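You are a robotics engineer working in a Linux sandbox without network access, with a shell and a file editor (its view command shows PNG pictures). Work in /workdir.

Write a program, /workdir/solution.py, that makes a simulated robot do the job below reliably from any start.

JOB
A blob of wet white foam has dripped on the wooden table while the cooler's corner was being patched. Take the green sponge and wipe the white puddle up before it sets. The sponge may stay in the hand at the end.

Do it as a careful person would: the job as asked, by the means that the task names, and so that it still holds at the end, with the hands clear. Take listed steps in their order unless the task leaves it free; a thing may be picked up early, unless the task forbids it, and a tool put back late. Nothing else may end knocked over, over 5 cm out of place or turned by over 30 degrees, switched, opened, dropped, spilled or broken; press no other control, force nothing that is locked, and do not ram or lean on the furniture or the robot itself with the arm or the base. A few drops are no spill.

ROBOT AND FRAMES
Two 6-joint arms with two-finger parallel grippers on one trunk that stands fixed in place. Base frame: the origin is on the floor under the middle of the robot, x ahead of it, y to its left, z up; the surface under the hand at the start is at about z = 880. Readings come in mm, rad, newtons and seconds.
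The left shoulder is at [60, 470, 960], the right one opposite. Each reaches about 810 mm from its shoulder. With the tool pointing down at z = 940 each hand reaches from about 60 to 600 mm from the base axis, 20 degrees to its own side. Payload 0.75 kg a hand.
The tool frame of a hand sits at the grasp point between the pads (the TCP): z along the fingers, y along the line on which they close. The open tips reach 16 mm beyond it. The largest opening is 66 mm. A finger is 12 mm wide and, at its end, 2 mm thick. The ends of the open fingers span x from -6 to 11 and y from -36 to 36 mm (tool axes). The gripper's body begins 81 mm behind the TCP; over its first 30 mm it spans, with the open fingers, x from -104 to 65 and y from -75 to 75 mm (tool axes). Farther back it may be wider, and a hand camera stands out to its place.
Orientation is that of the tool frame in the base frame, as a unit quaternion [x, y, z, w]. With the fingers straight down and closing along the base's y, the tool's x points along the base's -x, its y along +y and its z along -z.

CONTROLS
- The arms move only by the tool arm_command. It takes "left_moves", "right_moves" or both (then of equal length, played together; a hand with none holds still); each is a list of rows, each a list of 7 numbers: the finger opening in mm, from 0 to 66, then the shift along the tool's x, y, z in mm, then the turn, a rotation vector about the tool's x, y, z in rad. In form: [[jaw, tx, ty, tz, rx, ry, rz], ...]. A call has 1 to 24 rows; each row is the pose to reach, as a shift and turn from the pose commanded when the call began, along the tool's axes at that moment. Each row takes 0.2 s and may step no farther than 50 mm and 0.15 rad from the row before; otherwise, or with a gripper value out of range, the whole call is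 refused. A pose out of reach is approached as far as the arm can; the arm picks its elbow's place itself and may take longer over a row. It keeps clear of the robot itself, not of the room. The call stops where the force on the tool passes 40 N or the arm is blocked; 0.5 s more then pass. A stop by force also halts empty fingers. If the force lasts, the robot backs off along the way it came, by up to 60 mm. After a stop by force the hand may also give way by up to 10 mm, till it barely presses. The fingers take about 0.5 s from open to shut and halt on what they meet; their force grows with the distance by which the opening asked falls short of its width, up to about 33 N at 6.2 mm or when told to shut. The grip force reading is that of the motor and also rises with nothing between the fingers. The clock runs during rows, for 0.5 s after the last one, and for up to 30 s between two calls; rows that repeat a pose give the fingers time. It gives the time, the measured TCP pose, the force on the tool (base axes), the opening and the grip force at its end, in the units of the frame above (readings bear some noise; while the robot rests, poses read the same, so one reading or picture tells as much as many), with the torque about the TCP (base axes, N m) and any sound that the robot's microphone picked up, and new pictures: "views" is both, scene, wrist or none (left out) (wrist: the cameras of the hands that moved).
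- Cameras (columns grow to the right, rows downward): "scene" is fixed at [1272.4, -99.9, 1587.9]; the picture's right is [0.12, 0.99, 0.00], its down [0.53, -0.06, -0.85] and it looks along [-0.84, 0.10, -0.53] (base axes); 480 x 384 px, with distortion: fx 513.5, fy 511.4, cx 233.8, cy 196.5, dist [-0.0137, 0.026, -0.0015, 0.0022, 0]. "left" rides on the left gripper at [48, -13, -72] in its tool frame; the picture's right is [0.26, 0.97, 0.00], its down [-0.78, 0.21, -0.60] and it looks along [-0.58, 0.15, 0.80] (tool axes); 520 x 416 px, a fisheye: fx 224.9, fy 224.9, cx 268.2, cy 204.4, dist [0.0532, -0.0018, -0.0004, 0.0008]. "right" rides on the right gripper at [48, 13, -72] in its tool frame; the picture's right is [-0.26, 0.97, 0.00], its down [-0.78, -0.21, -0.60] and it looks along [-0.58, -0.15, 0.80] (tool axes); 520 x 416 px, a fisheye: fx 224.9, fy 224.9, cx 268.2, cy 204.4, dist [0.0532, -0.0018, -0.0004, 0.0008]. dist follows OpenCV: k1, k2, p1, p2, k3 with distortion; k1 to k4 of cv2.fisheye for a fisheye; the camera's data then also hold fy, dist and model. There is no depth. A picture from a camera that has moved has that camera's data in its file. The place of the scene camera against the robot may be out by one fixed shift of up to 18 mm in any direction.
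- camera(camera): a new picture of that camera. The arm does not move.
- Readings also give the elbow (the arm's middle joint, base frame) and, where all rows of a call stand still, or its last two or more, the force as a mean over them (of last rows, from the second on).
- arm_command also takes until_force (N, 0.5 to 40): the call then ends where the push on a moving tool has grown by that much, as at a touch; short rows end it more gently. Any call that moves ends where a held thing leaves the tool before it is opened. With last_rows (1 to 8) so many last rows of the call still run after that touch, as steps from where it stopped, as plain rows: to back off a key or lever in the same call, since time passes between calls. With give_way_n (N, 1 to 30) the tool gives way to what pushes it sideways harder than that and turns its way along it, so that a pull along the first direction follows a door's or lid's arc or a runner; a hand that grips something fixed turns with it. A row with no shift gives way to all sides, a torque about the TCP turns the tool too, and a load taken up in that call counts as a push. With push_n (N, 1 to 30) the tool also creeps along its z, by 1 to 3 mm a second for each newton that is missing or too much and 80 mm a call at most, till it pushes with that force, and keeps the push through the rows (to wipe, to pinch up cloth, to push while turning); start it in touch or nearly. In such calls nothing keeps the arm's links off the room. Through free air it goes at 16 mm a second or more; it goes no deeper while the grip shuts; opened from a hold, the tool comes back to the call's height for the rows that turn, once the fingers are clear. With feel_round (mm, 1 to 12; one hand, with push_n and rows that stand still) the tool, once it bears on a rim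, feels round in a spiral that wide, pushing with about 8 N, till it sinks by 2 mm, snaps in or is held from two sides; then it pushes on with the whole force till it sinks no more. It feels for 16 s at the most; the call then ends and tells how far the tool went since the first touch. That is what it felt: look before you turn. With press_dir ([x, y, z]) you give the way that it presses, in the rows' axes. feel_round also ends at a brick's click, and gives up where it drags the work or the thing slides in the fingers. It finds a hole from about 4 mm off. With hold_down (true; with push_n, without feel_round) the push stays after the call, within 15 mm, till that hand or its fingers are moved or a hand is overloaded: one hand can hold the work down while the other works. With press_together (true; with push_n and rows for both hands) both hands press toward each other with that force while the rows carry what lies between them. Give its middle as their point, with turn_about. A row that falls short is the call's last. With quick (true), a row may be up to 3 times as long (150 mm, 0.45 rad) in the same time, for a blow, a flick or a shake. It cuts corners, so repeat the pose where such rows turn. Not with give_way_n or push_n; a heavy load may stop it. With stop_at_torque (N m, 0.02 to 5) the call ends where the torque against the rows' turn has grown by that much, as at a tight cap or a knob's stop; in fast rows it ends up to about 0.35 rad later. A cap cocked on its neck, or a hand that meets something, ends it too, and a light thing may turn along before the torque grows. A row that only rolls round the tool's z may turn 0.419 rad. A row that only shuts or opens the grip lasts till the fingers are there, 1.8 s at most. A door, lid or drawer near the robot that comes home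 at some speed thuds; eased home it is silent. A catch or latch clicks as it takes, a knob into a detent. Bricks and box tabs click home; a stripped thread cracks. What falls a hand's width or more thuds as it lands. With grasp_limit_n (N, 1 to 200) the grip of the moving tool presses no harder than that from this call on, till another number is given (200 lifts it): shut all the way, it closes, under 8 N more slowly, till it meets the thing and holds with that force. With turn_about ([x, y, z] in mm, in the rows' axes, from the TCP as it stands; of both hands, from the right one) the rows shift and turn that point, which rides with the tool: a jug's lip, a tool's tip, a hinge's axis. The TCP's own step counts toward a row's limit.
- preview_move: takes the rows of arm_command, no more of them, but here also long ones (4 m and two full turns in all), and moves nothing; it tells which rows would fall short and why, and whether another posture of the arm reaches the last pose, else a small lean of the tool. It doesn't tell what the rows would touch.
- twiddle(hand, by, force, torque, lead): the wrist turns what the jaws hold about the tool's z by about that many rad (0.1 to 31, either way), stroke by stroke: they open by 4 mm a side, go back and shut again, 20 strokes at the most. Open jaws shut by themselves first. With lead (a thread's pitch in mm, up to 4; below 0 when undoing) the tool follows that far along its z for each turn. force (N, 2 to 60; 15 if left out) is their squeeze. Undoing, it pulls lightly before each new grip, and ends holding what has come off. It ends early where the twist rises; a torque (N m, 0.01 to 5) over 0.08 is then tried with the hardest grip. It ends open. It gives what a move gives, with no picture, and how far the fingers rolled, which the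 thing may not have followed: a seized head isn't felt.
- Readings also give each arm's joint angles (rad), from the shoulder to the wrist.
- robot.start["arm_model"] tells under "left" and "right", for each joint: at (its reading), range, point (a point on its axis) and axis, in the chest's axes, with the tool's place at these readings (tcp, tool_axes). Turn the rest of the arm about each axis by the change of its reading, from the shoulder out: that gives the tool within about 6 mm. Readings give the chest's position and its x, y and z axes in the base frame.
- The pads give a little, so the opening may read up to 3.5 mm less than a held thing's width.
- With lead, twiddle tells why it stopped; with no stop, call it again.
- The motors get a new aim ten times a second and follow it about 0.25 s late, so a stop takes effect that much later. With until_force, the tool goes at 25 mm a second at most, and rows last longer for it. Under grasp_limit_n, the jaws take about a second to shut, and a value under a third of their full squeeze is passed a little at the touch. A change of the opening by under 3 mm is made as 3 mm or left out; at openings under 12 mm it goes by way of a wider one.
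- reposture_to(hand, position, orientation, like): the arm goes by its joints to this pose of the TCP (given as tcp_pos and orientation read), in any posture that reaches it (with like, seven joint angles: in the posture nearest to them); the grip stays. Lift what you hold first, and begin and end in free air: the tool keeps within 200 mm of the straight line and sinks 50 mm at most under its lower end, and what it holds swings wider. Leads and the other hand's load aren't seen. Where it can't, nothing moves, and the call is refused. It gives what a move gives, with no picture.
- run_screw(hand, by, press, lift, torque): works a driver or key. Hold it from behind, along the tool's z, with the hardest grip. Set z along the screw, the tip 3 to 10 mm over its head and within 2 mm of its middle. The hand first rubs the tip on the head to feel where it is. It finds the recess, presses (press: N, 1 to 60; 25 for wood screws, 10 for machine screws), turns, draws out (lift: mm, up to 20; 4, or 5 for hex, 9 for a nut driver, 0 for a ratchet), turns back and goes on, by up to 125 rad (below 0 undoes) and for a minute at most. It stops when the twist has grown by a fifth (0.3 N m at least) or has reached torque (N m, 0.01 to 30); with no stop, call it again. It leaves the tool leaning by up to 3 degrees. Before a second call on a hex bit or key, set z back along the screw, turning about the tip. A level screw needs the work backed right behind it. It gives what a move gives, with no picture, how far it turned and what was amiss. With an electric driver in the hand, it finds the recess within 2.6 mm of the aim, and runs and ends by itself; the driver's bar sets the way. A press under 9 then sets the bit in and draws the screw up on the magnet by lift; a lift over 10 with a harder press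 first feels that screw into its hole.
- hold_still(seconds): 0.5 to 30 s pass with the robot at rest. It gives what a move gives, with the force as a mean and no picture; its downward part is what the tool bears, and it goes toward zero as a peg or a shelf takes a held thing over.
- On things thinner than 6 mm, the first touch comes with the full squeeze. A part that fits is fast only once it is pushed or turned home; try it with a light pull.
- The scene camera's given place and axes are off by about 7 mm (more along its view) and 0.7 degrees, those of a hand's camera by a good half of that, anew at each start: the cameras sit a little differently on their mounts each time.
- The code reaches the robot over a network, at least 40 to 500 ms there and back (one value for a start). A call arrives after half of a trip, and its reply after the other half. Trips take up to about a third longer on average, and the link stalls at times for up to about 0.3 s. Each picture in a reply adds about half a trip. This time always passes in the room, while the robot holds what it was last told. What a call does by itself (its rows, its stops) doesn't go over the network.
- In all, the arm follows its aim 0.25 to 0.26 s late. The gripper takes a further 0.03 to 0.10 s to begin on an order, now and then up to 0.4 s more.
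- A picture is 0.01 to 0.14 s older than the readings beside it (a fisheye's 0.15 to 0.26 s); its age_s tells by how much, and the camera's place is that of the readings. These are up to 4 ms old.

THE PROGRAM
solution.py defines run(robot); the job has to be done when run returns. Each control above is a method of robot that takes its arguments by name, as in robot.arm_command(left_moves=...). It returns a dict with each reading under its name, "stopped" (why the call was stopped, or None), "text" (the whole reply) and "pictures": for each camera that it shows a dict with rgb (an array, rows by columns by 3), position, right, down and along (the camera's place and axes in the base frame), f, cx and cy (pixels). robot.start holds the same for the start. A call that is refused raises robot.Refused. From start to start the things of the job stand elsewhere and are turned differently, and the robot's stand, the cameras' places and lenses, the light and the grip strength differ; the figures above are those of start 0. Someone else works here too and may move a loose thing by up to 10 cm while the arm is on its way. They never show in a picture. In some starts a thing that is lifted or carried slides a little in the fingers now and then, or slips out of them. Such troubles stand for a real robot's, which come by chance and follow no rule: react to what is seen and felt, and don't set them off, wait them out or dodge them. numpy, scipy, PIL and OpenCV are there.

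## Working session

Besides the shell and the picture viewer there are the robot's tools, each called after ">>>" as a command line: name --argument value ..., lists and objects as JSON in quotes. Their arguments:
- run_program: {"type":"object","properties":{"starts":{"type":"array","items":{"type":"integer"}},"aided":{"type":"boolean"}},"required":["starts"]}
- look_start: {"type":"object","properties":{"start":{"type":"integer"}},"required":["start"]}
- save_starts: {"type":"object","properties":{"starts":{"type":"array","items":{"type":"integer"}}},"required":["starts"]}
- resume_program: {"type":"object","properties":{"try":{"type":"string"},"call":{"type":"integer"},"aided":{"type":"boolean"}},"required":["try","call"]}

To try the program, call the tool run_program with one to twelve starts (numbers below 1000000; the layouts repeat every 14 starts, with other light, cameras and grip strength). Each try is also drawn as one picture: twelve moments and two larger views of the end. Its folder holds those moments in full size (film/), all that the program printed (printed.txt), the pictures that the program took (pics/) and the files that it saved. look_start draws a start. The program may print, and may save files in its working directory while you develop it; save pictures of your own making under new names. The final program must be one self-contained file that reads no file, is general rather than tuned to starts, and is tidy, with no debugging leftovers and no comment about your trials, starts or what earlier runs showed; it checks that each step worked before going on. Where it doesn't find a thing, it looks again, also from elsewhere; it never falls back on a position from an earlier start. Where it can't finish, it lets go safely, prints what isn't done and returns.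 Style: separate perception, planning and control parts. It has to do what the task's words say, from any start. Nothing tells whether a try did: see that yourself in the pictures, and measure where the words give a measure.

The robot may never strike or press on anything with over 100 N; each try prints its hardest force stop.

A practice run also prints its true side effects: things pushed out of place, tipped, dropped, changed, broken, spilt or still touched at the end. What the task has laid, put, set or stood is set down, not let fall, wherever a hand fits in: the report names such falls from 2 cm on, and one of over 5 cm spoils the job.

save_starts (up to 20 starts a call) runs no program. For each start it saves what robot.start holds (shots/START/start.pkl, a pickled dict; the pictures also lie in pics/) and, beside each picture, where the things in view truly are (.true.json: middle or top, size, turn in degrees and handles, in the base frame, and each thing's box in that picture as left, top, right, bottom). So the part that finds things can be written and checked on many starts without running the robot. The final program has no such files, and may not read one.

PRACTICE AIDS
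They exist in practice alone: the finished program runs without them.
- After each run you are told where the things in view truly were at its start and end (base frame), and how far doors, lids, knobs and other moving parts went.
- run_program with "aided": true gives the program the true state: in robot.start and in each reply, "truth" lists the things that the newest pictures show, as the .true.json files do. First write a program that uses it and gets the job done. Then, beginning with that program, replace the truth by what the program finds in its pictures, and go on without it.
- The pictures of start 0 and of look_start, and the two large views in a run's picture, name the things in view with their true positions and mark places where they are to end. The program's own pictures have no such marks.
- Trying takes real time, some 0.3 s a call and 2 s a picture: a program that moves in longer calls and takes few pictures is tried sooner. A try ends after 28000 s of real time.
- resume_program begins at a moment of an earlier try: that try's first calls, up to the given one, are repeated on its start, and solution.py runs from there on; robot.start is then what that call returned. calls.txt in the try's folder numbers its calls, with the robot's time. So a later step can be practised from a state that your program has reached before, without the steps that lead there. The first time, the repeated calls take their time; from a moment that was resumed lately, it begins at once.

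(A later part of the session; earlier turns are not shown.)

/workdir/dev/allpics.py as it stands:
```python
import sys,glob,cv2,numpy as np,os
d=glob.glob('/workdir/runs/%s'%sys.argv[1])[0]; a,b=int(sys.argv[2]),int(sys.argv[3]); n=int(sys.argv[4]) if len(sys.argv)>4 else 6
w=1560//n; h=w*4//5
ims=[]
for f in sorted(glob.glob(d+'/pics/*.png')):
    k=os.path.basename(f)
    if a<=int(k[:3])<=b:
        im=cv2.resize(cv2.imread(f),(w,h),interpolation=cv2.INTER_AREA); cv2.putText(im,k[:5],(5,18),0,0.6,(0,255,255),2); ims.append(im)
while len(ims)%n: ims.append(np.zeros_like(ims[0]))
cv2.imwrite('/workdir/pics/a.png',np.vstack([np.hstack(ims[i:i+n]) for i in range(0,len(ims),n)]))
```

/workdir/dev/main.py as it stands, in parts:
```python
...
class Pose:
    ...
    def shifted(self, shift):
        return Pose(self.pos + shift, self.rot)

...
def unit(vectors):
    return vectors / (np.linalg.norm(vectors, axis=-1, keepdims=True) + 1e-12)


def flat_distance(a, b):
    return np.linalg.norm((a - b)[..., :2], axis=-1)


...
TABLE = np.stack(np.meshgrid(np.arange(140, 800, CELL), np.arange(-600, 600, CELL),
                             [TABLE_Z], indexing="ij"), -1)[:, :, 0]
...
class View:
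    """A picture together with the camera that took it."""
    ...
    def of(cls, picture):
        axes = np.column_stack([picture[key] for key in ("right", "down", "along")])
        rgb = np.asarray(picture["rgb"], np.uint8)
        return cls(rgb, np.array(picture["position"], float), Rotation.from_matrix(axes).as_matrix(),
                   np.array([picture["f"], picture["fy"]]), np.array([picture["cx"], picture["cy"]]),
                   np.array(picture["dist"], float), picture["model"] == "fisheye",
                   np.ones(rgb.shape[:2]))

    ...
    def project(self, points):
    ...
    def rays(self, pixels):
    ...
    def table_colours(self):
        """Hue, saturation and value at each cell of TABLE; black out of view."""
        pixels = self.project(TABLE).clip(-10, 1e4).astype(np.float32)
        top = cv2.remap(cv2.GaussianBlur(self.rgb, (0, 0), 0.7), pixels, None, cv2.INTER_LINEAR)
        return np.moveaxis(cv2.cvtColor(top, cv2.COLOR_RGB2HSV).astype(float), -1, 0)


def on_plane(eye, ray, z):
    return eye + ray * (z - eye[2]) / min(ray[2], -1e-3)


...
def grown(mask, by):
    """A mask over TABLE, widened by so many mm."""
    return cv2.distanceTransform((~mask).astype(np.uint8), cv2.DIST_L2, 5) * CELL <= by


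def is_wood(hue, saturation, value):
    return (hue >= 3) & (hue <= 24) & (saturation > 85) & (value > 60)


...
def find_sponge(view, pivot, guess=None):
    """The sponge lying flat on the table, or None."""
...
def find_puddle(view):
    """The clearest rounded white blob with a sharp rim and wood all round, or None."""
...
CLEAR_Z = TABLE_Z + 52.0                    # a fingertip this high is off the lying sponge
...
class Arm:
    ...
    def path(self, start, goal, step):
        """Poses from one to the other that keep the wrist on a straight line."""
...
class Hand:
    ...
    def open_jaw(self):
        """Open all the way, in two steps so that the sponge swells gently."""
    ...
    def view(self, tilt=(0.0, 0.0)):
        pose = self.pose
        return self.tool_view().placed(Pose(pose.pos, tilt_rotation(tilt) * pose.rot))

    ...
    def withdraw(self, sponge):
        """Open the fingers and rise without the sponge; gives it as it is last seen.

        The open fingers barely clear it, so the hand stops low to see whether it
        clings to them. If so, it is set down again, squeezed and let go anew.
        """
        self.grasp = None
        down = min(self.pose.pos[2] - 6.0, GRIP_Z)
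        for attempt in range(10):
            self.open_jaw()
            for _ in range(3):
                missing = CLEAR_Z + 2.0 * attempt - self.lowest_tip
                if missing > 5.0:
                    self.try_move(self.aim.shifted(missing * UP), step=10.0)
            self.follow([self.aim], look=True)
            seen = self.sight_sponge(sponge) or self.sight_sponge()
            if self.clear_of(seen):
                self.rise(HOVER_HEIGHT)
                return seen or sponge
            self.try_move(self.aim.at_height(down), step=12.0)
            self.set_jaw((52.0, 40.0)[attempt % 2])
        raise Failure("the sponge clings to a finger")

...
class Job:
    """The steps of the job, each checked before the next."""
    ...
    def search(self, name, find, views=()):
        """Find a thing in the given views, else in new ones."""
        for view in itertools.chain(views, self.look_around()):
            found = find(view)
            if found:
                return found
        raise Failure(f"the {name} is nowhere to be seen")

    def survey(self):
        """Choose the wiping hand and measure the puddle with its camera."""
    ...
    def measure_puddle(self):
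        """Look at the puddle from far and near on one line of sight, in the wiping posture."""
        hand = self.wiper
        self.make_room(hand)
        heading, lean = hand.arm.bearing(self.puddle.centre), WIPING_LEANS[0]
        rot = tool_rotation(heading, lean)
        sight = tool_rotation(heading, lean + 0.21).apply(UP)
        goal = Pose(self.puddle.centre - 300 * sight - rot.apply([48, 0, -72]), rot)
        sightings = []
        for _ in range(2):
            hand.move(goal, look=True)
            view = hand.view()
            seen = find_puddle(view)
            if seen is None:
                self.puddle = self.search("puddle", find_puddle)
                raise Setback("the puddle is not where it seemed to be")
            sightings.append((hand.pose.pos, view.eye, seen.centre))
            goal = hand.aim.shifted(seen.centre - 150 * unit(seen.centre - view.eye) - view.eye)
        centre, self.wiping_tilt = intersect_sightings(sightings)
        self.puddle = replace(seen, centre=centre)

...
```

View /workdir/pics/l.png

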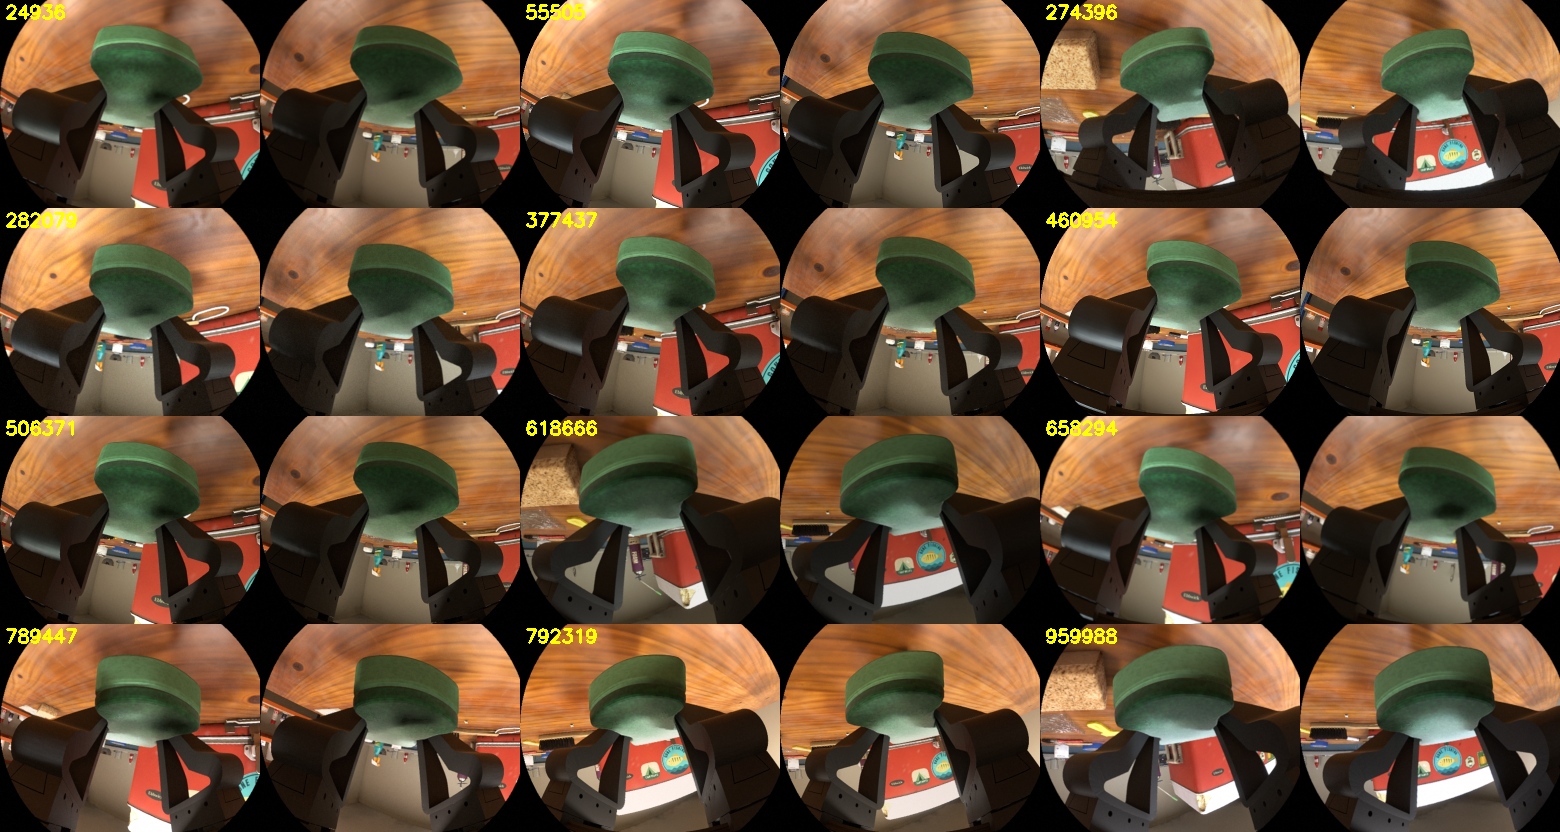

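View /workdir/pics/a.png

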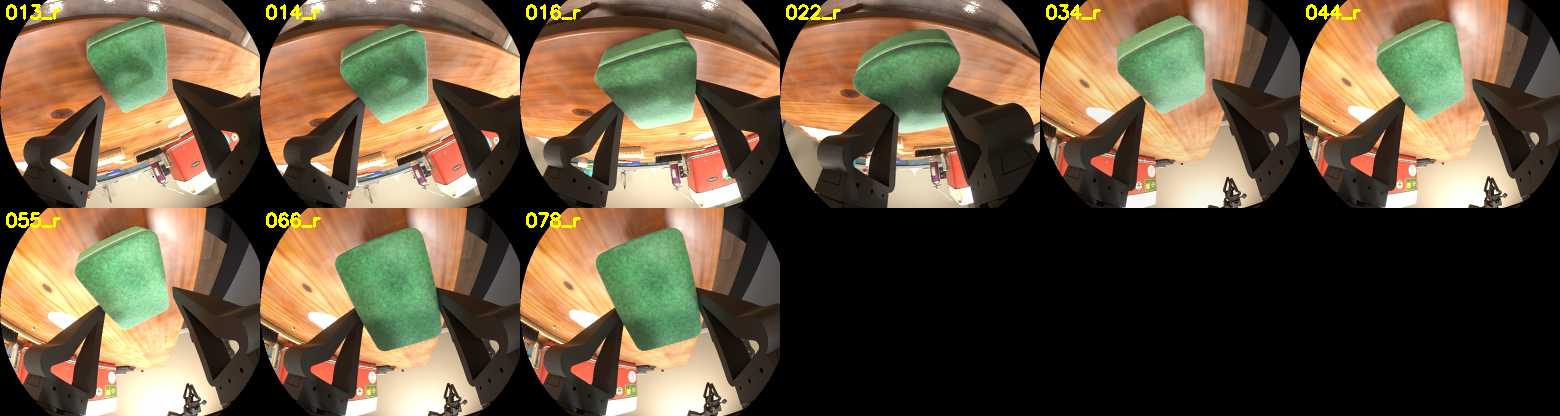

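```bash
cd /workdir; ls runs/034_start789447/pics | grep png | tr '\n' ' '; cat dev/tr.sh; cat dev/main.py dev/hook.py > solution.py
```

```text
000_left.png 000_right.png 000_scene.png 002_left.png 004_left.png 005_scene.png 006_left.png 009_right.png 010_right.png 012_right.png 013_right.png 014_right.png 016_right.png 022_right.png 034_right.png 044_right.png 055_right.png 066_right.png 078_right.png 088_right.png 092_left.png 093_left.png 094_left.png 096_left.png 097_left.png 098_left.png 104_left.png 131_left.png 132_left.png #!/bin/bash
# compact trace: tr.sh run from to
cat /workdir/runs/$1/trace.txt | awk '/^[0-9]/{sub(/pick_up\//,""); sub(/straddle\//,""); sub(/ rot \[[^]]*\]/,""); sub(/ F \[[^]]*\]/,""); sub(/ jaw 6[56].[0-9] [0-9.]*/,""); gsub(/\.0,/,","); gsub(/ +/," "); printf "\n%s",$0; next} {gsub(/array/,""); gsub(/ +/," "); sub(/eyes [0-9]/,""); sub(/sponge \(\(\[[^]]*\]\),/,"sp"); printf "%s",$0}' | sed -n "$(( ${2:-1} + 1 )),$(( ${3:-999} + 1 ))p" | cut -c1-${W:-200}; echo
```

>>> run_program --starts '[789447,24936,792319,282079]' --aided true

```text
start 789447: the program ran to its end; ended at 152 s after 72 calls; force stops 0; side effects: none; picture: runs/035_start789447/film.png
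truly, at the start (base frame, mm): sponge middle [381.0, -150.0, 896.0]; sanding block middle [700.0, -200.0, 895.0], turned -80.0 degrees
truly, at the end (base frame, mm): sponge middle [515.0, -48.0, 963.0]; crumb of old foam middle [725.0, 40.0, 883.0], turned 30.0 degrees; sanding block middle [700.0, -200.0, 895.0], turned -80.0 degrees; bench brush middle [808.0, 35.0, 903.0], turned -86.0 degrees; hanging loop middle [784.0, 187.0, 883.0]; plastic spreader middle [914.0, -138.0, 884.0], turned 28.0 degrees
truly, parts that move: cooler latch turns from 0 (shut) to 90 (open) degrees: -0 at the start, -0 to -0 on the way, -0 at the end; drain end carrying handle turns from 0 (shut) to 168 (open) degrees: -0 at the start, -0 to -0 on the way, -0 at the end; cooler lid turns from 0 (shut) to 100 (open) degrees: -0 at the start, -0 to -0 on the way, -0 at the end
The puddle is wiped up; the sponge is still in the hand.
calls 71 t 151.6

start 24936: the program ran to its end; ended at 116 s after 58 calls; force stops 0; side effects: none; picture: runs/035_start24936/film.png
truly, at the start (base frame, mm): sponge middle [441.0, -196.0, 896.0]; sanding block middle [650.0, -200.0, 895.0], turned -80.0 degrees
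truly, at the end (base frame, mm): sponge middle [466.0, -39.0, 959.0]; crumb of old foam middle [675.0, 40.0, 883.0], turned 30.0 degrees; sanding block middle [650.0, -200.0, 895.0], turned -80.0 degrees; bench brush middle [758.0, 35.0, 903.0], turned -86.0 degrees; hanging loop middle [734.0, 187.0, 883.0]; cotton rag middle [661.0, -450.0, 881.0], its own corners [[590.0, -350.0, 881.0], [577.0, -537.0, 882.0], [727.0, -542.0, 888.0], [737.0, -360.0, 883.0]], 95% lying open
truly, parts that move: cooler latch turns from 0 (shut) to 90 (open) degrees: -0 at the start, -0 to -0 on the way, -0 at the end; drain end carrying handle turns from 0 (shut) to 168 (open) degrees: -0 at the start, -0 to -0 on the way, -0 at the end; cooler lid turns from 0 (shut) to 100 (open) degrees: -0 at the start, -0 to -0 on the way, -0 at the end
The puddle is wiped up; the sponge is still in the hand.
calls 58 t 115.4

start 792319: the program ran to its end; ended at 131 s after 61 calls; force stops 0; side effects: none; picture: runs/035_start792319/film.png
truly, at the start (base frame, mm): sponge middle [331.0, -98.0, 896.0]; sanding block middle [650.0, -250.0, 895.0], turned -80.0 degrees; crumb of old foam middle [675.0, -10.0, 883.0], turned 30.0 degrees
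truly, at the end (base frame, mm): sponge middle [458.0, 90.0, 958.0]; crumb of old foam middle [675.0, -10.0, 883.0], turned 30.0 degrees; hanging loop middle [734.0, 137.0, 883.0]; cooler latch middle [704.0, 312.0, 944.0], turned to -0.0 degrees (shut 0.0, open 90.0); bench brush middle [758.0, -15.0, 903.0], turned -86.0 degrees; sanding block middle [650.0, -250.0, 895.0], turned -80.0 degrees
truly, parts that move: cooler latch turns from 0 (shut) to 90 (open) degrees: -0 at the start, -0 to -0 on the way, -0 at the end; drain end carrying handle turns from 0 (shut) to 168 (open) degrees: -0 at the start, -0 to -0 on the way, -0 at the end
The puddle is wiped up; the sponge is still in the hand.
calls 61 t 131.0

start 282079: the program ran to its end; ended at 93 s after 47 calls; force stops 0; side effects: none; picture: runs/035_start282079/film.png
truly, at the start (base frame, mm): sponge middle [300.0, -11.0, 896.0]; sanding block middle [600.0, -150.0, 895.0], turned -80.0 degrees; crumb of old foam middle [625.0, 90.0, 883.0], turned 30.0 degrees; cooler latch middle [655.0, 412.0, 944.0], turned to -0.0 degrees (shut 0.0, open 90.0); hanging loop middle [684.0, 237.0, 883.0]; bench brush middle [708.0, 85.0, 903.0], turned -86.0 degrees
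truly, at the end (base frame, mm): sponge middle [415.0, 4.0, 953.0]; crumb of old foam middle [625.0, 90.0, 883.0], turned 30.0 degrees; sanding block middle [600.0, -150.0, 895.0], turned -80.0 degrees; bench brush middle [708.0, 85.0, 903.0], turned -86.0 degrees; hanging loop middle [684.0, 237.0, 883.0]; cotton rag middle [611.0, -400.0, 881.0], its own corners [[540.0, -300.0, 881.0], [527.0, -487.0, 882.0], [677.0, -492.0, 888.0], [687.0, -310.0, 883.0]], 95% lying open
truly, parts that move: cooler latch turns from 0 (shut) to 90 (open) degrees: -0 at the start, -0 to -0 on the way, -0 at the end; drain end carrying handle turns from 0 (shut) to 168 (open) degrees: -0 at the start, -0 to -0 on the way, -0 at the end; cooler lid turns from 0 (shut) to 100 (open) degrees: -0 at the start, -0 to -0 on the way, -0 at the end
The puddle is wiped up; the sponge is still in the hand.
calls 46 t 93.3
```

```bash
cd /workdir; cp dev/main.py solution.py; python dev/allpics.py 034_start789447 34 92 4; cat runs/034_start789447/pics/034_right.json; echo; W=170 dev/tr.sh 035_start789447 19 42
```

```text
{"position": [412.9, -111.6, 1000.4], "right": [-0.9657, 0.2377, 0.1045], "down": [0.2222, 0.5485, 0.8061], "along": [0.1343, 0.8016, -0.5825], "f": 224.9, "cx": 268.2, "cy": 204.4, "fy": 224.9, "dist": [0.0532, -0.0018, -0.0004, 0.0008], "model": "fisheye", "age_s": 0.22}
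19 40.5 r advance/hand_over/put_down/press_down aim [426.5 -41.7 901.7] err [1.7 2.4 8.9] jaw 34.4 8.1 T [428, -38, 898.0] 916.0
20 41.5 r advance/hand_over/put_down/press_down aim [426.5 -41.7 894.7] err [ 2.1 3.2 12.3] jaw 34.4 8.8 T [429, -38, 897.0] 913.0
21 44.3 r advance/hand_over/put_down/withdraw/open_jaw/set_jaw aim [426.5 -41.7 894.7] err [ 1.9 3.5 11.8] jaw 55.1 2.9 T [428, -37, 896.0] 913.0
22 46.2 r advance/hand_over/put_down/withdraw/open_jaw/set_jaw aim [426.5 -41.7 894.7] err [ 1.8 3.7 12. ] T [429, -37, 896.0] 912.0
23 47.9 r advance/hand_over/put_down/withdraw aim [426.5 -41.7 936.5] err [ -2.2 -0.3 -17.6] T [425, -38, 897.0] 913.0
24 49.3 r advance/hand_over/put_down/withdraw aim [426.5 -41.7 966.4] err [ -1.8 -0.7 -21.1] T [424, -38, 915.0] 936.0
25 50.5 r advance/hand_over/put_down/withdraw aim [426.5 -41.7 966.4] err [ -1.5 -0.9 -20.2] T [423, -38, 919.0] 940.0 sp '88.6', ([-4.2, -5.2]), '0.23')  A [-3.7 0.8 -5.
26 52.6 r advance/hand_over/put_down/withdraw aim [426.5 -41.7 901. ] err [1.9 1.3 9.6] T [428, -36, 896.0] 912.0
27 54.4 r advance/hand_over/put_down/withdraw/set_jaw aim [426.5 -41.7 901. ] err [1.5 1.5 8.4] jaw 52.1 3.3 STOP stopped in row 2 (right hand): the held thing left the t
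28 55.5 r advance/hand_over/put_down/withdraw/set_jaw aim [426.5 -41.7 901. ] err [1.8 1.7 6.4] jaw 52.1 4.1 T [429, -36, 896.0] 912.0
29 57.8 r advance/hand_over/put_down/withdraw/open_jaw/set_jaw aim [426.5 -41.7 901. ] err [1.8 1.8 6.7] jaw 54.9 3.0 T [429, -36, 896.0] 912.0
30 59.3 r advance/hand_over/put_down/withdraw/open_jaw/set_jaw aim [426.5 -41.7 901. ] err [1.7 2. 6.9] T [429, -36, 896.0] 912.0
31 61.1 r advance/hand_over/put_down/withdraw aim [426.5 -41.7 943.5] err [ -0.4 -0.8 -15.8] T [426, -37, 896.0] 912.0
32 62.5 r advance/hand_over/put_down/withdraw aim [426.5 -41.7 966.5] err [ -1.2 -1.3 -19.5] T [426, -37, 896.0] 912.0
33 63.6 r advance/hand_over/put_down/withdraw aim [426.5 -41.7 966.5] err [ -1.2 -1.2 -18.7] T [426, -37, 896.0] 912.0 sp '86.0', ([ 0.6, -0.3]), '0.17')  A [-2. -0.7 20.
34 64.9 r advance/hand_over/put_down/withdraw/rise aim [426.5 -41.7 994. ] err [ -0.9 -1. -18.5] T [426, -37, 896.0] 912.0
35 68.3 r advance/approach/make_room aim [ 299.9 -432.3 1079.9] err [ 1.7 0.5 -0.8] T [426, -37, 896.0] 912.0
36 72.1 l advance/approach aim [415.8 21. 999. ] err [ 0.6 2.9 -6.1] T [426, -37, 896.0] 912.0 sp '85.8', ([-1. , 0.4]), '0.13')  A [ 56.6 -53.2 72. ] tw -0.7 ro -1.0
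37 74.5 l advance/go aim [397.3 -33.2 972.8] err [1.6 2.6 1. ] T [426, -37, 896.0] 912.0 sp '265.9', ([-1.3, 0.7]), '0.19')  A [ 0.3 24.3 44.7] tw -0.1 ro 15.4
38 76.2 l advance/go aim [404.6 -32.5 947.1] err [-1.4 1.8 -0.8] T [426, -37, 896.0] 912.0 sp '266.0', ([-1.4, 0.7]), '0.33')  A [ 0.7 19.4 17.6] tw -0.3 ro 15.4
39 77.7 l advance/go aim [416.2 -31.6 935.5] err [-4.4 3.6 -5.6] T [426, -37, 896.0] 912.0 sp '266.3', ([-1.4, 1.2]), '0.25')  A [-3.2 10.4 0.7] tw -0.6 ro 14.5
40 79.4 l advance/go aim [427. -34. 932.2] err [-3.5 2.9 -5.8] T [429, -38, 896.0] 912.0 sp '266.0', ([-1.5, 0.9]), '0.27')  A [-0.2 1.2 -4.2] tw 0.4 ro 15.4
41 83.0 l advance/go aim [436.4 -34. 920. ] err [-2.6 2.1 -5.7] T [433, -38, 896.0] 912.0 sp '265.2', ([-1.4, 0.6]), '0.40')  A [ 0.9 -0.3 -7.5] tw 0.3 ro 0.5
42 84.3 l advance/straddle aim [436.4 -34. 906.4] err [-1.7 1.3 2.1] T [434, -38, 896.0] 912.0
```

View /workdir/pics/a.png

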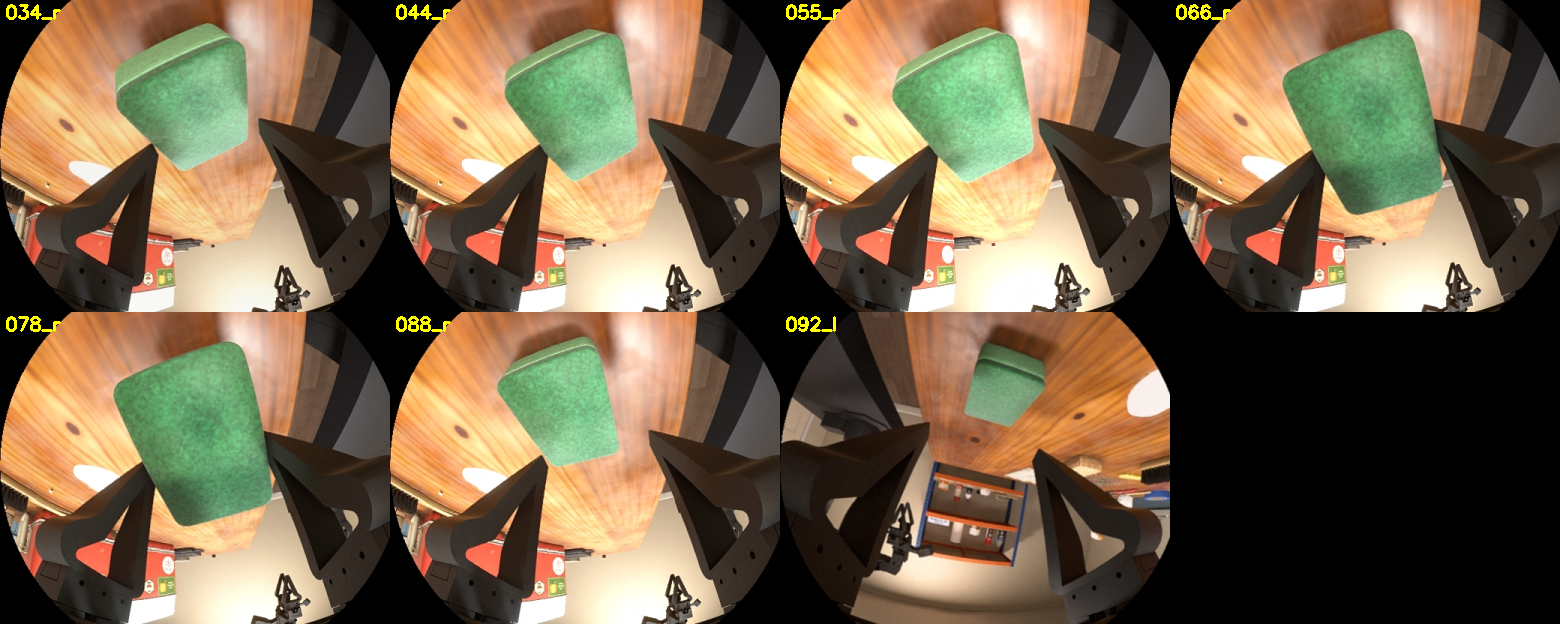

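```bash
cd /workdir; ls -lt dev | head -50; for f in dev/x1.py dev/x2.py dev/x3.py; do echo "## $f"; head -c 2600 $f; done
```

```text
total 608
-rw-r--r-- 1 agent agent   579 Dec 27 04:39 allpics.py
-rw-r--r-- 1 agent agent   562 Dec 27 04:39 lastpics.py
-rw-r--r-- 1 agent agent  3390 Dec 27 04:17 hook.py
-rw-r--r-- 1 agent agent 48687 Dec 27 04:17 main.py
-rw-r--r-- 1 agent agent 47766 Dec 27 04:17 main_v7.py
-rw-r--r-- 1 agent agent  1402 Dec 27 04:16 t10.py
-rw-r--r-- 1 agent agent   633 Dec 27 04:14 t9.py
-rw-r--r-- 1 agent agent 47766 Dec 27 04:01 main_v6.py
-rw-r--r-- 1 agent agent   850 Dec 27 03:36 press.py
-rw-r--r-- 1 agent agent 47043 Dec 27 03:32 main_v5.py
-rw-r--r-- 1 agent agent   528 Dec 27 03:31 ends.py
-rw-r--r-- 1 agent agent   772 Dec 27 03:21 t8.py
-rw-r--r-- 1 agent agent   731 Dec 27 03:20 entries.py
-rw-r--r-- 1 agent agent 45702 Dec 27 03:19 main_v4.py
-rw-r--r-- 1 agent agent  1951 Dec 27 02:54 x4.py
-rw-r--r-- 1 agent agent 44982 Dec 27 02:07 main_v3.py
-rw-r--r-- 1 agent agent  1628 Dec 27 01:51 summ.py
-rw-r--r-- 1 agent agent 44077 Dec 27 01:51 main_v2.py
-rw-r--r-- 1 agent agent   719 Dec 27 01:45 x3.py
-rw-r--r-- 1 agent agent   745 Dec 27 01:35 x2.py
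-rw-r--r-- 1 agent agent   648 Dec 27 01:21 x1.py
-rwxr-xr-x 1 agent agent   470 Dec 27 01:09 tr.sh
-rw-r--r-- 1 agent agent  1465 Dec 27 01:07 t7.py
-rw-r--r-- 1 agent agent  2039 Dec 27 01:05 t5.py
-rw-r--r-- 1 agent agent 41453 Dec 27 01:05 main_v1.py
-rw-r--r-- 1 agent agent   400 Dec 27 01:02 exp.py
-rw-r--r-- 1 agent agent   621 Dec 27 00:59 bad.py
-rw-r--r-- 1 agent agent   529 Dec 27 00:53 sheet.py
-rw-r--r-- 1 agent agent  1026 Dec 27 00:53 t6.py
-rw-r--r-- 1 agent agent   201 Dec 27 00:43 delay.py
-rw-r--r-- 1 agent agent  1556 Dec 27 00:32 t4.py
-rw-r--r-- 1 agent agent   932 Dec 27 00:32 t3.py
-rw-r--r-- 1 agent agent 40353 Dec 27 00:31 main_dbg.py
-rw-r--r-- 1 agent agent   873 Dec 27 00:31 t2.py
-rw-r--r-- 1 agent agent   951 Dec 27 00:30 t1.py
-rw-r--r-- 1 agent agent   794 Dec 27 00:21 f9.py
-rw-r--r-- 1 agent agent  2085 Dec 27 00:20 f8.py
-rw-r--r-- 1 agent agent  1730 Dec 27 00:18 e6.py
-rw-r--r-- 1 agent agent   819 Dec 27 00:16 f7.py
-rw-r--r-- 1 agent agent  2458 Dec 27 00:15 f6.py
-rw-r--r-- 1 agent agent   892 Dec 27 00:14 e5.py
-rw-r--r-- 1 agent agent   941 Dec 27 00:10 e4.py
-rw-r--r-- 1 agent agent   998 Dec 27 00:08 e3.py
-rw-r--r-- 1 agent agent   729 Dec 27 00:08 f5.py
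-rw-r--r-- 1 agent agent  2188 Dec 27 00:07 base.py
-rw-r--r-- 1 agent agent  1745 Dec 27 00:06 e2.py
-rw-r--r-- 1 agent agent  6210 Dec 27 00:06 vis.py
-rw-r--r-- 1 agent agent  2569 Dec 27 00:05 f4.py
-rw-r--r-- 1 agent agent   834 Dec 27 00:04 f3.py
## dev/x1.py
def truth(h):
    t=[x for x in h.reply['truth'] if x['name']=='sponge'][0]; return t['centre'],t['top_z']
def _run(robot):
    t=round(robot.start['time_s'],1)
    run,call={321.2:('015_start11',156),39.8:('012_start1',21),43.0:('012_start15',22),201.2:('012_start11',131)}[t]
    h=resumed(robot,run,call)
    for k,steps in enumerate([(),(),(52,56,60,63,66),(52,56,60,63,66),(52,56,60,63,66),(35,45,55,60,66)]):
        h.move(h.aim.at_height(GRIP_Z-5),step=12.0,look=True); a=truth(h)
        for j in steps: h.set_jaw(j)
        h.move(h.aim.at_height(GRIP_Z+65),step=10.0,look=True); print(steps,a,truth(h))
        if truth(h)[1]<914: break
## dev/x2.py


def _run(robot):
    global JAW_GRIP
    job=Job(robot)
    job.sponge=job.search("sponge", lambda view: find_sponge(view, view.eye), job.overview)
    job.puddle=job.search("puddle", find_puddle, job.overview)
    job.survey(); out=[]
    for grip in VARIANTS:
        JAW_GRIP=grip
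        n0=len(_LOG)
        try: job.pick_up()
        except Setback as s:
            out.append(f'[{len(_LOG)} {s}]'); job.recover(); continue
        hand=next(h for h in job.hands.values() if h.grasp)
        n1=len(_LOG)
        job.sponge=hand.put_down()
        t=[x for x in hand.reply['truth'] if x['name']=='sponge']
        out.append('%d:%d'%(grip,sum(r['tag']=='put_down' for r in _LOG[n1:])//2+1))
    print(*out)
VARIANTS=[35,52,35,52,35,52]
## dev/x3.py


def _run(robot):
    job=Job(robot)
    job.sponge=job.search("sponge", lambda view: find_sponge(view, view.eye), job.overview)
    job.puddle=job.search("puddle", find_puddle, job.overview)
    job.survey(); out=[]
    try:
      for k in range(3):
        grasp=job.approach(); hand=job.hands[grasp.arm.side]
        try:
            job.straddle(hand,grasp); hand.follow([hand.aim],look=True); hand.sight_sponge(job.sponge)
            out.append('ok%d'%[x for x in hand.reply['truth'] if x['name']=='sponge'][0]['top_z'])
        except Setback as s: out.append(f'[{len(_LOG)} {s}]')
        hand.move(hand.aim.at_height(GRIP_Z+HOVER_HEIGHT),step=14.0)
    except Failure as f: out.append(str(f))
    print(*out)
```

```bash
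cd /workdir; for d in runs/02[3-9]_* runs/03*; do [ -f $d/trace.txt ] && grep -q clear $d/trace.txt && echo -n "$(basename $d | sed s/_start/:/)=$(grep '     clear' $d/trace.txt | awk '{printf "%s",substr($2,1,1)}') "; done; echo
```

```text
023:14=FT 023:15=T 023:16=T 023:17=T 023:19=FFFT 024:25=FT 024:27=T 025:28=T 025:29=FT 025:30=T 025:31=T 025:33=FT 025:39=FT 026:42=TFT 026:44=TT 026:45=T 026:46=TTFT 026:47=FT 026:48=T 026:49=T 026:53=TT 029:56=T 029:59=T 029:61=FFT 029:87=T 030:1403=T 030:67=FFT 030:73=T 030:81=T 033:1009=T 033:14=T 033:700002=T 035:24936=T 035:789447=FT 035:792319=T 
```

```bash
cd /workdir; cat dev/delay.py; ls runs/034_start24936/pics | grep png | head -12| tr '\n' ' '; python dev/allpics.py 034_start24936 0 7 4
```

```text
_w=Job.wipe
def _wd(self,*a):
    if not hasattr(self,'waited'):
        self.waited=1
        for _ in range(10): self.robot.hold_still(seconds=30)
        self.inspect()
    _w(self,*a)
Job.wipe=_wd
000_left.png 000_right.png 000_scene.png 002_left.png 003_left.png 005_scene.png 006_left.png 007_left.png 008_left.png 011_right.png 013_right.png 014_right.png 
```

View /workdir/pics/a.png

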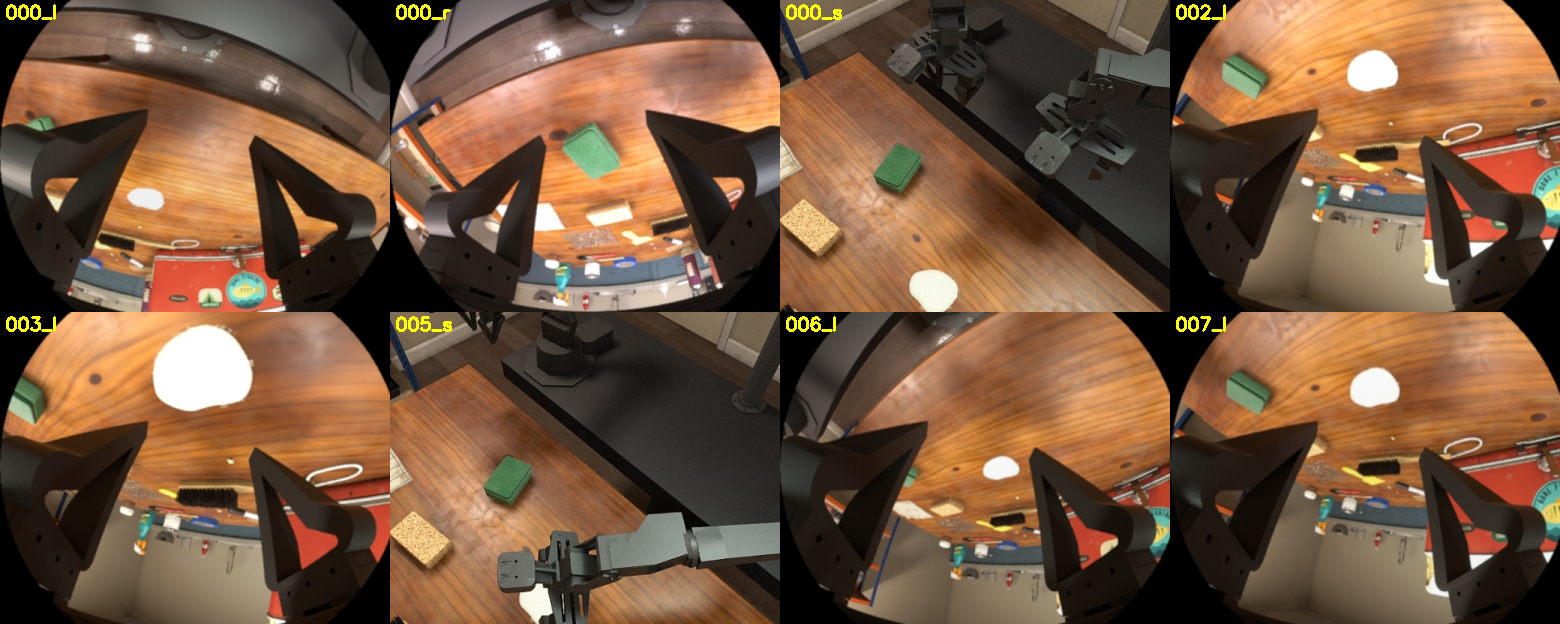

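```bash
cd /workdir; cat > dev/t11.py <<'EOF'
import sys,json,glob,os,numpy as np,cv2
sys.path.insert(0,'/workdir/dev'); import main as M
from scipy import ndimage
def load(f):
    j=json.load(open(f[:-4]+'.json')); j['rgb']=cv2.imread(f)[...,::-1].copy(); return M.View.of(j)
if __name__=='__main__':
  rows=[]
  for d in sorted(glob.glob('/workdir/runs/02[3-9]_*')+glob.glob('/workdir/runs/03*')):
    fs=[f for f in sorted(glob.glob(d+'/pics/*.png')) if 'scene' not in f and '/000_' not in f]
    vs=[load(f) for f in fs[:8]]
    k=next((i for i,v in enumerate(vs) if v.eye[2]<1020),None)
    if not k: continue
    out=[]
    for v in vs[k-1:k+1]:
        h,s,val=v.table_colours(); wood=M.is_wood(h,s,val)
        lab,_=ndimage.label(ndimage.binary_opening((val>100)&(s<40),iterations=2))
        c=M.on_plane(v.eye,v.rays(np.array([270.,85])),880); i=np.unravel_index(M.flat_distance(M.TABLE,c).argmin(),h.shape)
        if not lab[i]: out+=[-1]*6; continue
        blob=lab==lab[i]; ar=M.grown(blob,22)&~M.grown(blob,10); px=v.project(M.TABLE[blob])
        p=M.find_puddle(v)
        out+=[(val[ar]>60).mean(),wood[ar].mean(),px[:,1].min(),px[:,1].max(),px[:,0].mean(),p.contrast if p else 0]
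    rows.append((os.path.basename(d),out))
  a=np.array([r[1] for r in rows]); np.set_printoptions(precision=2,suppress=True,linewidth=200)
  print(len(a)); print(np.percentile(a,[0,2,10,50,90,100],axis=0))
  for i in np.argsort(a[:,6])[:10]: print(rows[i][0],a[i])
EOF
python dev/t11.py
```

```text
83
[[ -1.    -1.    -1.    -1.    -1.    -1.     0.9    0.9   18.21 130.14 232.23   0.  ]
 [ -1.    -1.    -1.    -1.    -1.    -1.     0.92   0.92  22.1  131.72 234.87 123.56]
 [ -1.    -1.    -1.    -1.    -1.    -1.     0.95   0.95  28.1  134.03 250.71 138.2 ]
 [ -1.    -1.    -1.    -1.    -1.    -1.     1.     1.    50.51 146.31 266.63 159.  ]
 [  1.     1.    79.   126.42 270.33 165.4    1.     1.    65.83 154.97 282.81 168.8 ]
 [  1.     1.    84.4  134.75 302.26 170.75   1.     1.    75.13 158.87 291.06 173.  ]]
034_start24936 [  1.     1.    67.73 120.49 268.66 167.5    0.9    0.9   18.21 130.91 266.28   0.  ]
035_start24936 [  1.     1.    67.61 121.03 269.69 168.     0.92   0.92  22.47 132.3  267.53 170.  ]
023_start19 [  1.     1.    72.55 126.92 268.87 163.     0.92   0.92  21.45 136.79 274.33 161.5 ]
030_start73 [  1.     1.    76.38 125.07 249.76 160.     0.92   0.92  25.25 132.56 236.35 153.25]
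026_start44 [  1.     1.    68.01 120.46 268.75 170.75   0.92   0.92  24.51 132.18 267.04 171.25]
023_start16 [  1.     1.    72.95 124.83 270.49 159.     0.94   0.94  25.1  133.63 266.73 160.  ]
026_start49 [  1.     1.    68.85 121.44 269.61 162.     0.94   0.94  26.26 142.25 263.17 165.  ]
029_start73 [  1.     1.    75.92 124.21 250.49 161.     0.94   0.94  28.14 134.89 235.93 153.  ]
025_start30 [  1.     1.    63.03 116.33 272.12 154.     0.94   0.94  26.87 137.   265.3  161.  ]
027_start1405 [  1.     1.    81.2  131.99 270.79 153.     0.95   0.95  28.09 145.11 278.67 150.  ]
```

```bash
cd /workdir; grep -E "wipe" runs/035_start282079/trace.txt | sed -E 's/advance\/clean\///; s/ rot \[[^]]*\]//; s/ +/ /g' | cut -c1-170; for d in runs/02[3-9]_* runs/03*; do [ -f $d/trace.txt ] && grep -H "STOP" $d/trace.txt | grep -v "held thing" | sed -E 's/ rot \[[^]]*\]//; s/ +/ /g; s/runs\///; s/\/trace.txt//' | cut -c1-230; done
```

```text
16 32.7 l wipe aim [463.5 58.3 962. ] err [ -1.8 -2.3 -13. ] F [ 14.7 -16.1 0.9] jaw 34.3 8.5 T [468.0, 58.0, 934.0] 953.0
17 33.9 l wipe/press_down aim [463.5 58.3 918. ] err [-0.2 -1.5 10.1] F [ 2.5 -3.2 6.3] jaw 34.3 9.4 T [471.0, 59.0, 913.0] 931.0
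18 35.0 l wipe/press_down aim [463.5 58.3 899.9] err [ 0.6 -2.1 11.8] F [ 1.9 -2.7 7.6] jaw 34.3 8.7 T [472.0, 59.0, 898.0] 915.0
19 35.8 l wipe/press_down aim [463.5 58.3 892.9] err [ 1.1 -2.7 15.5] F [ 2.3 -2.4 9. ] jaw 34.3 9.3 T [472.0, 58.0, 896.0] 913.0
20 36.7 l wipe/press_down aim [463.5 58.3 885.9] err [ 1.6 -3.3 19.9] F [ 2.1 -2.5 12.1] jaw 34.7 10.6 T [472.0, 58.0, 896.0] 913.0
21 37.5 l wipe/press_down aim [463.5 58.3 878.9] err [ 2.8 -4.6 25. ] F [ 1.3 -1. 15.8] jaw 34.7 10.7 T [472.0, 58.0, 896.0] 913.0
22 39.9 l wipe aim [540.3 147.9 878.9] err [ -9.2 -19.3 23.6] F [-17.2 1. 10.8] jaw 35.0 11.4 T [536.0, 128.0, 896.0] 913.0
23 42.5 l wipe aim [457. 50.7 878.9] err [20.2 14.6 24.1] F [-1.8 19.4 10.8] jaw 33.7 7.5 T [485.0, 70.0, 896.0] 914.0
24 45.2 l wipe aim [550.6 138.4 878.9] err [-14.5 -25.1 22.2] F [-18.2 0.9 8.4] jaw 35.4 6.3 T [540.0, 114.0, 896.0] 914.0
25 46.3 l wipe aim [466.3 40.2 878.9] err [74.1 77.5 22.3] F [-0.6 0.4 1.2] jaw 36.4 9.2 STOP stopped in row 1 (left hand): the held thing left the tool; the comman T [54
26 48.7 l wipe aim [466.3 40.2 878.9] err [58.4 58.1 23.9] F [-7.3 2.2 -0.2] jaw 36.4 8.8 STOP stopped in row 8 (left hand): the held thing left the tool; the comman T [5
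27 50.3 l wipe aim [466.3 40.2 878.9] err [28. 21.3 24.2] F [-3.3 20.4 10. ] jaw 35.4 5.9 T [502.0, 66.0, 896.0] 914.0
28 53.4 l wipe aim [527.6 168.2 878.9] err [ -6.4 -18.1 22.1] F [-18.8 0.6 9.3] jaw 37.1 11.6 T [525.0, 150.0, 896.0] 913.0
29 55.5 l wipe aim [432.8 59.1 878.9] err [81. 82.9 23.9] F [0.6 0.3 1.9] jaw 35.4 9.3 STOP stopped in row 6 (left hand): the held thing left the tool; the comman T [520.
30 57.5 l wipe aim [432.8 59.1 878.9] err [65.1 62.7 24. ] F [-0.3 1. 2.8] jaw 35.7 8.9 STOP stopped in row 4 (left hand): the held thing left the tool; the comman T [504
31 58.7 l wipe aim [432.8 59.1 878.9] err [63.5 61.3 24.2] F [ 2.9 -1.6 2.3] jaw 35.0 9.8 STOP stopped in row 1 (left hand): the held thing left the tool; the comman T [5
32 60.1 l wipe aim [432.8 59.1 878.9] err [51.4 46.9 23.8] F [ 1. -0.3 2.2] jaw 34.7 9.4 STOP stopped in row 3 (left hand): the held thing left the tool; the comman T [49
33 61.8 l wipe aim [432.8 59.1 878.9] err [21.3 13.3 24. ] F [-2.2 16.2 8.7] jaw 33.7 6.2 T [461.0, 77.0, 896.0] 914.0
34 65.3 l wipe aim [542.1 159.7 878.9] err [ -7.9 -20.2 21.9] F [-18.8 2.2 9.9] jaw 35.7 7.0 T [538.0, 139.0, 896.0] 913.0
35 66.5 l wipe aim [442. 43.9 878.9] err [92.6 95.5 22.4] F [-0.5 -2. 1.9] jaw 35.7 9.5 STOP stopped in row 1 (left hand): the held thing left the tool; the comman T [539
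36 69.7 l wipe aim [442. 43.9 878.9] err [26.3 19.2 24.3] F [-2. 22.7 13.3] jaw 35.0 4.3 T [476.0, 68.0, 896.0] 914.0
37 73.1 l wipe aim [550.2 142.5 878.9] err [ -8.6 -19.9 22.1] F [-19.4 3.3 9.1] jaw 37.7 11.0 T [546.0, 123.0, 896.0] 913.0
38 75.3 l wipe aim [459.6 36.4 878.9] err [74.9 78. 23.9] F [-2.7 3.7 -0.1] jaw 36.0 8.4 STOP stopped in row 6 (left hand): the held thing left the tool; the comman T [54
39 76.4 l wipe aim [459.6 36.4 878.9] err [68.4 69.7 24.1] F [-5.3 4.3 -0.7] jaw 36.7 8.5 STOP stopped in row 2 (left hand): the held thing left the tool; the comman T [5
40 78.5 l wipe aim [459.6 36.4 878.9] err [27.2 20.3 24.3] F [-3.5 21.2 10.3] jaw 35.4 4.5 T [494.0, 61.0, 896.0] 914.0
41 81.5 l wipe aim [523.3 165.9 878.9] err [ -7.5 -19.6 22. ] F [-18.2 -0.4 7.8] jaw 37.1 12.4 T [520.0, 146.0, 896.0] 913.0
42 84.1 l wipe aim [432.5 59.4 878.9] err [65.6 64.9 24.1] F [1.1 1.1 1.7] jaw 34.7 9.8 STOP stopped in row 7 (left hand): the held thing left the tool; the comman T [505
43 86.5 l wipe aim [432.5 59.4 878.9] err [22.6 13.5 24.1] F [-0.7 19.5 11.5] jaw 35.0 4.9 T [463.0, 78.0, 896.0] 913.0
44 88.2 l wipe aim [432.5 59.4 962. ] err [ -0.6 1.3 -17.9] F [ 0.8 1.4 -9.1] jaw 36.7 8.3 T [438.0, 64.0, 933.0] 950.0
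025_start34:30 62.0 r wipe aim [491.6 46.3 873.3] err [ 82.7 -85.1 23.9] F [10.6 8.9 3.6] jaw 37.0 9.3 STOP stopped in row 5 (right hand): the force on the tool passed its limit T [579.0, -39.0, 896.0] 913.0
025_start35:26 63.8 l wipe aim [540. 155.6 881.9] err [-75.7 -86.2 20.6] F [ 4.8 -3.6 1.5] jaw 37.1 8.3 STOP stopped in row 4 (left hand): the force on the tool passed its limit a T [470.0, 73.0, 896.0] 913.0
025_start37:42 78.1 l wipe aim [599.6 102.8 870.2] err [-81.1 -89.5 26.4] F [10.1 -9.7 2.5] jaw 35.7 8.5 STOP stopped in row 5 (left hand): the force on the tool passed its limit a T [521.0, 12.0, 896.0] 913.0
```

```bash
cd /workdir; cp dev/main.py dev/main_v8.py; python - <<'EOF'
p='dev/main.py'; s=open(p).read()
def rep(a,b):
    global s
    assert s.count(a)==1,(s.count(a),a); s=s.replace(a,b)
rep('''            goal = hand.aim.shifted(seen.centre - 150 * unit(seen.centre - view.eye) - view.eye)
''','''            goal = hand.aim.shifted(seen.centre - 150 * sight - view.eye)
''')
rep('''        """Look at the puddle from far and near on one line of sight, in the wiping posture."""
''','''        """Look at the puddle from far and near, past the fingers and in the wiping posture."""
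''')
rep('''        for attempt in range(10):
            self.open_jaw()
            for _ in range(3):
                missing = CLEAR_Z + 2.0 * attempt - self.lowest_tip
''','''        for attempt in range(20):
            self.open_jaw()
            for _ in range(3):
                missing = CLEAR_Z + 2.0 * (attempt % 10) - self.lowest_tip
''')
open(p,'w').write(s)
EOF
cat > dev/x5.py <<'EOF'


def _run(robot):
    job=Job(robot)
    job.sponge=job.search("sponge", lambda view: find_sponge(view, view.eye), job.overview)
    job.puddle=job.search("puddle", find_puddle, job.overview)
    job.survey(); print(job.wiper.side,job.puddle.centre,job.puddle.radius.round(1),np.degrees(job.wiping_tilt))
EOF
cat dev/main.py dev/hook.py dev/x5.py > solution.py
python - <<'EOF'
import glob,re,numpy as np
L={}
for d in sorted(glob.glob('/workdir/runs/02[3-9]_*')+glob.glob('/workdir/runs/03*')):
    try: t=open(d+'/trace.txt').read()
    except: continue
    m=re.findall(r'puddle .* -> \[([^]]*)\] \[([^]]*)\]',t)
    if m: s=int(d.split('start')[1]); L.setdefault(s%14,[]).append((s,np.array(m[-1][0].split(),float)[:2].round().astype(int).tolist()))
for k in sorted(L): print(k,L[k])
EOF
```

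```text
0 [(14, [602, 104]), (28, [604, 104]), (42, [606, 102]), (56, [604, 104]), (14, [602, 104])]
1 [(15, [602, 50]), (29, [601, 52]), (1009, [601, 52]), (789447, [601, 51])]
2 [(16, [551, 47]), (30, [551, 45]), (44, [551, 46]), (700002, [551, 46]), (24936, [552, 47])]
3 [(17, [555, -2]), (31, [548, -5]), (45, [550, -6]), (1403, [549, -3]), (1403, [549, -4]), (59, [550, -5]), (73, [550, -6]), (87, [549, -4]), (1403, [547, -4]), (73, [549, -6]), (792319, [552, -4])]
4 [(18, [550, 50]), (32, [551, 50]), (46, [550, 51])]
5 [(19, [552, 44]), (33, [555, 42]), (47, [554, 43]), (61, [553, 43])]
6 [(20, [549, 1]), (34, [550, 2]), (48, [550, 0])]
7 [(21, [502, 93]), (35, [502, 93]), (49, [503, 92]), (282079, [501, 92])]
8 [(22, [550, -2]), (36, [549, -2])]
9 [(23, [549, 52]), (37, [550, 53])]
10 [(24, [507, 7]), (38, [507, 7])]
11 [(25, [552, 52]), (39, [551, 53]), (53, [552, 53]), (67, [552, 53]), (81, [551, 54])]
12 [(26, [554, 3])]
13 [(27, [550, -1])]
```

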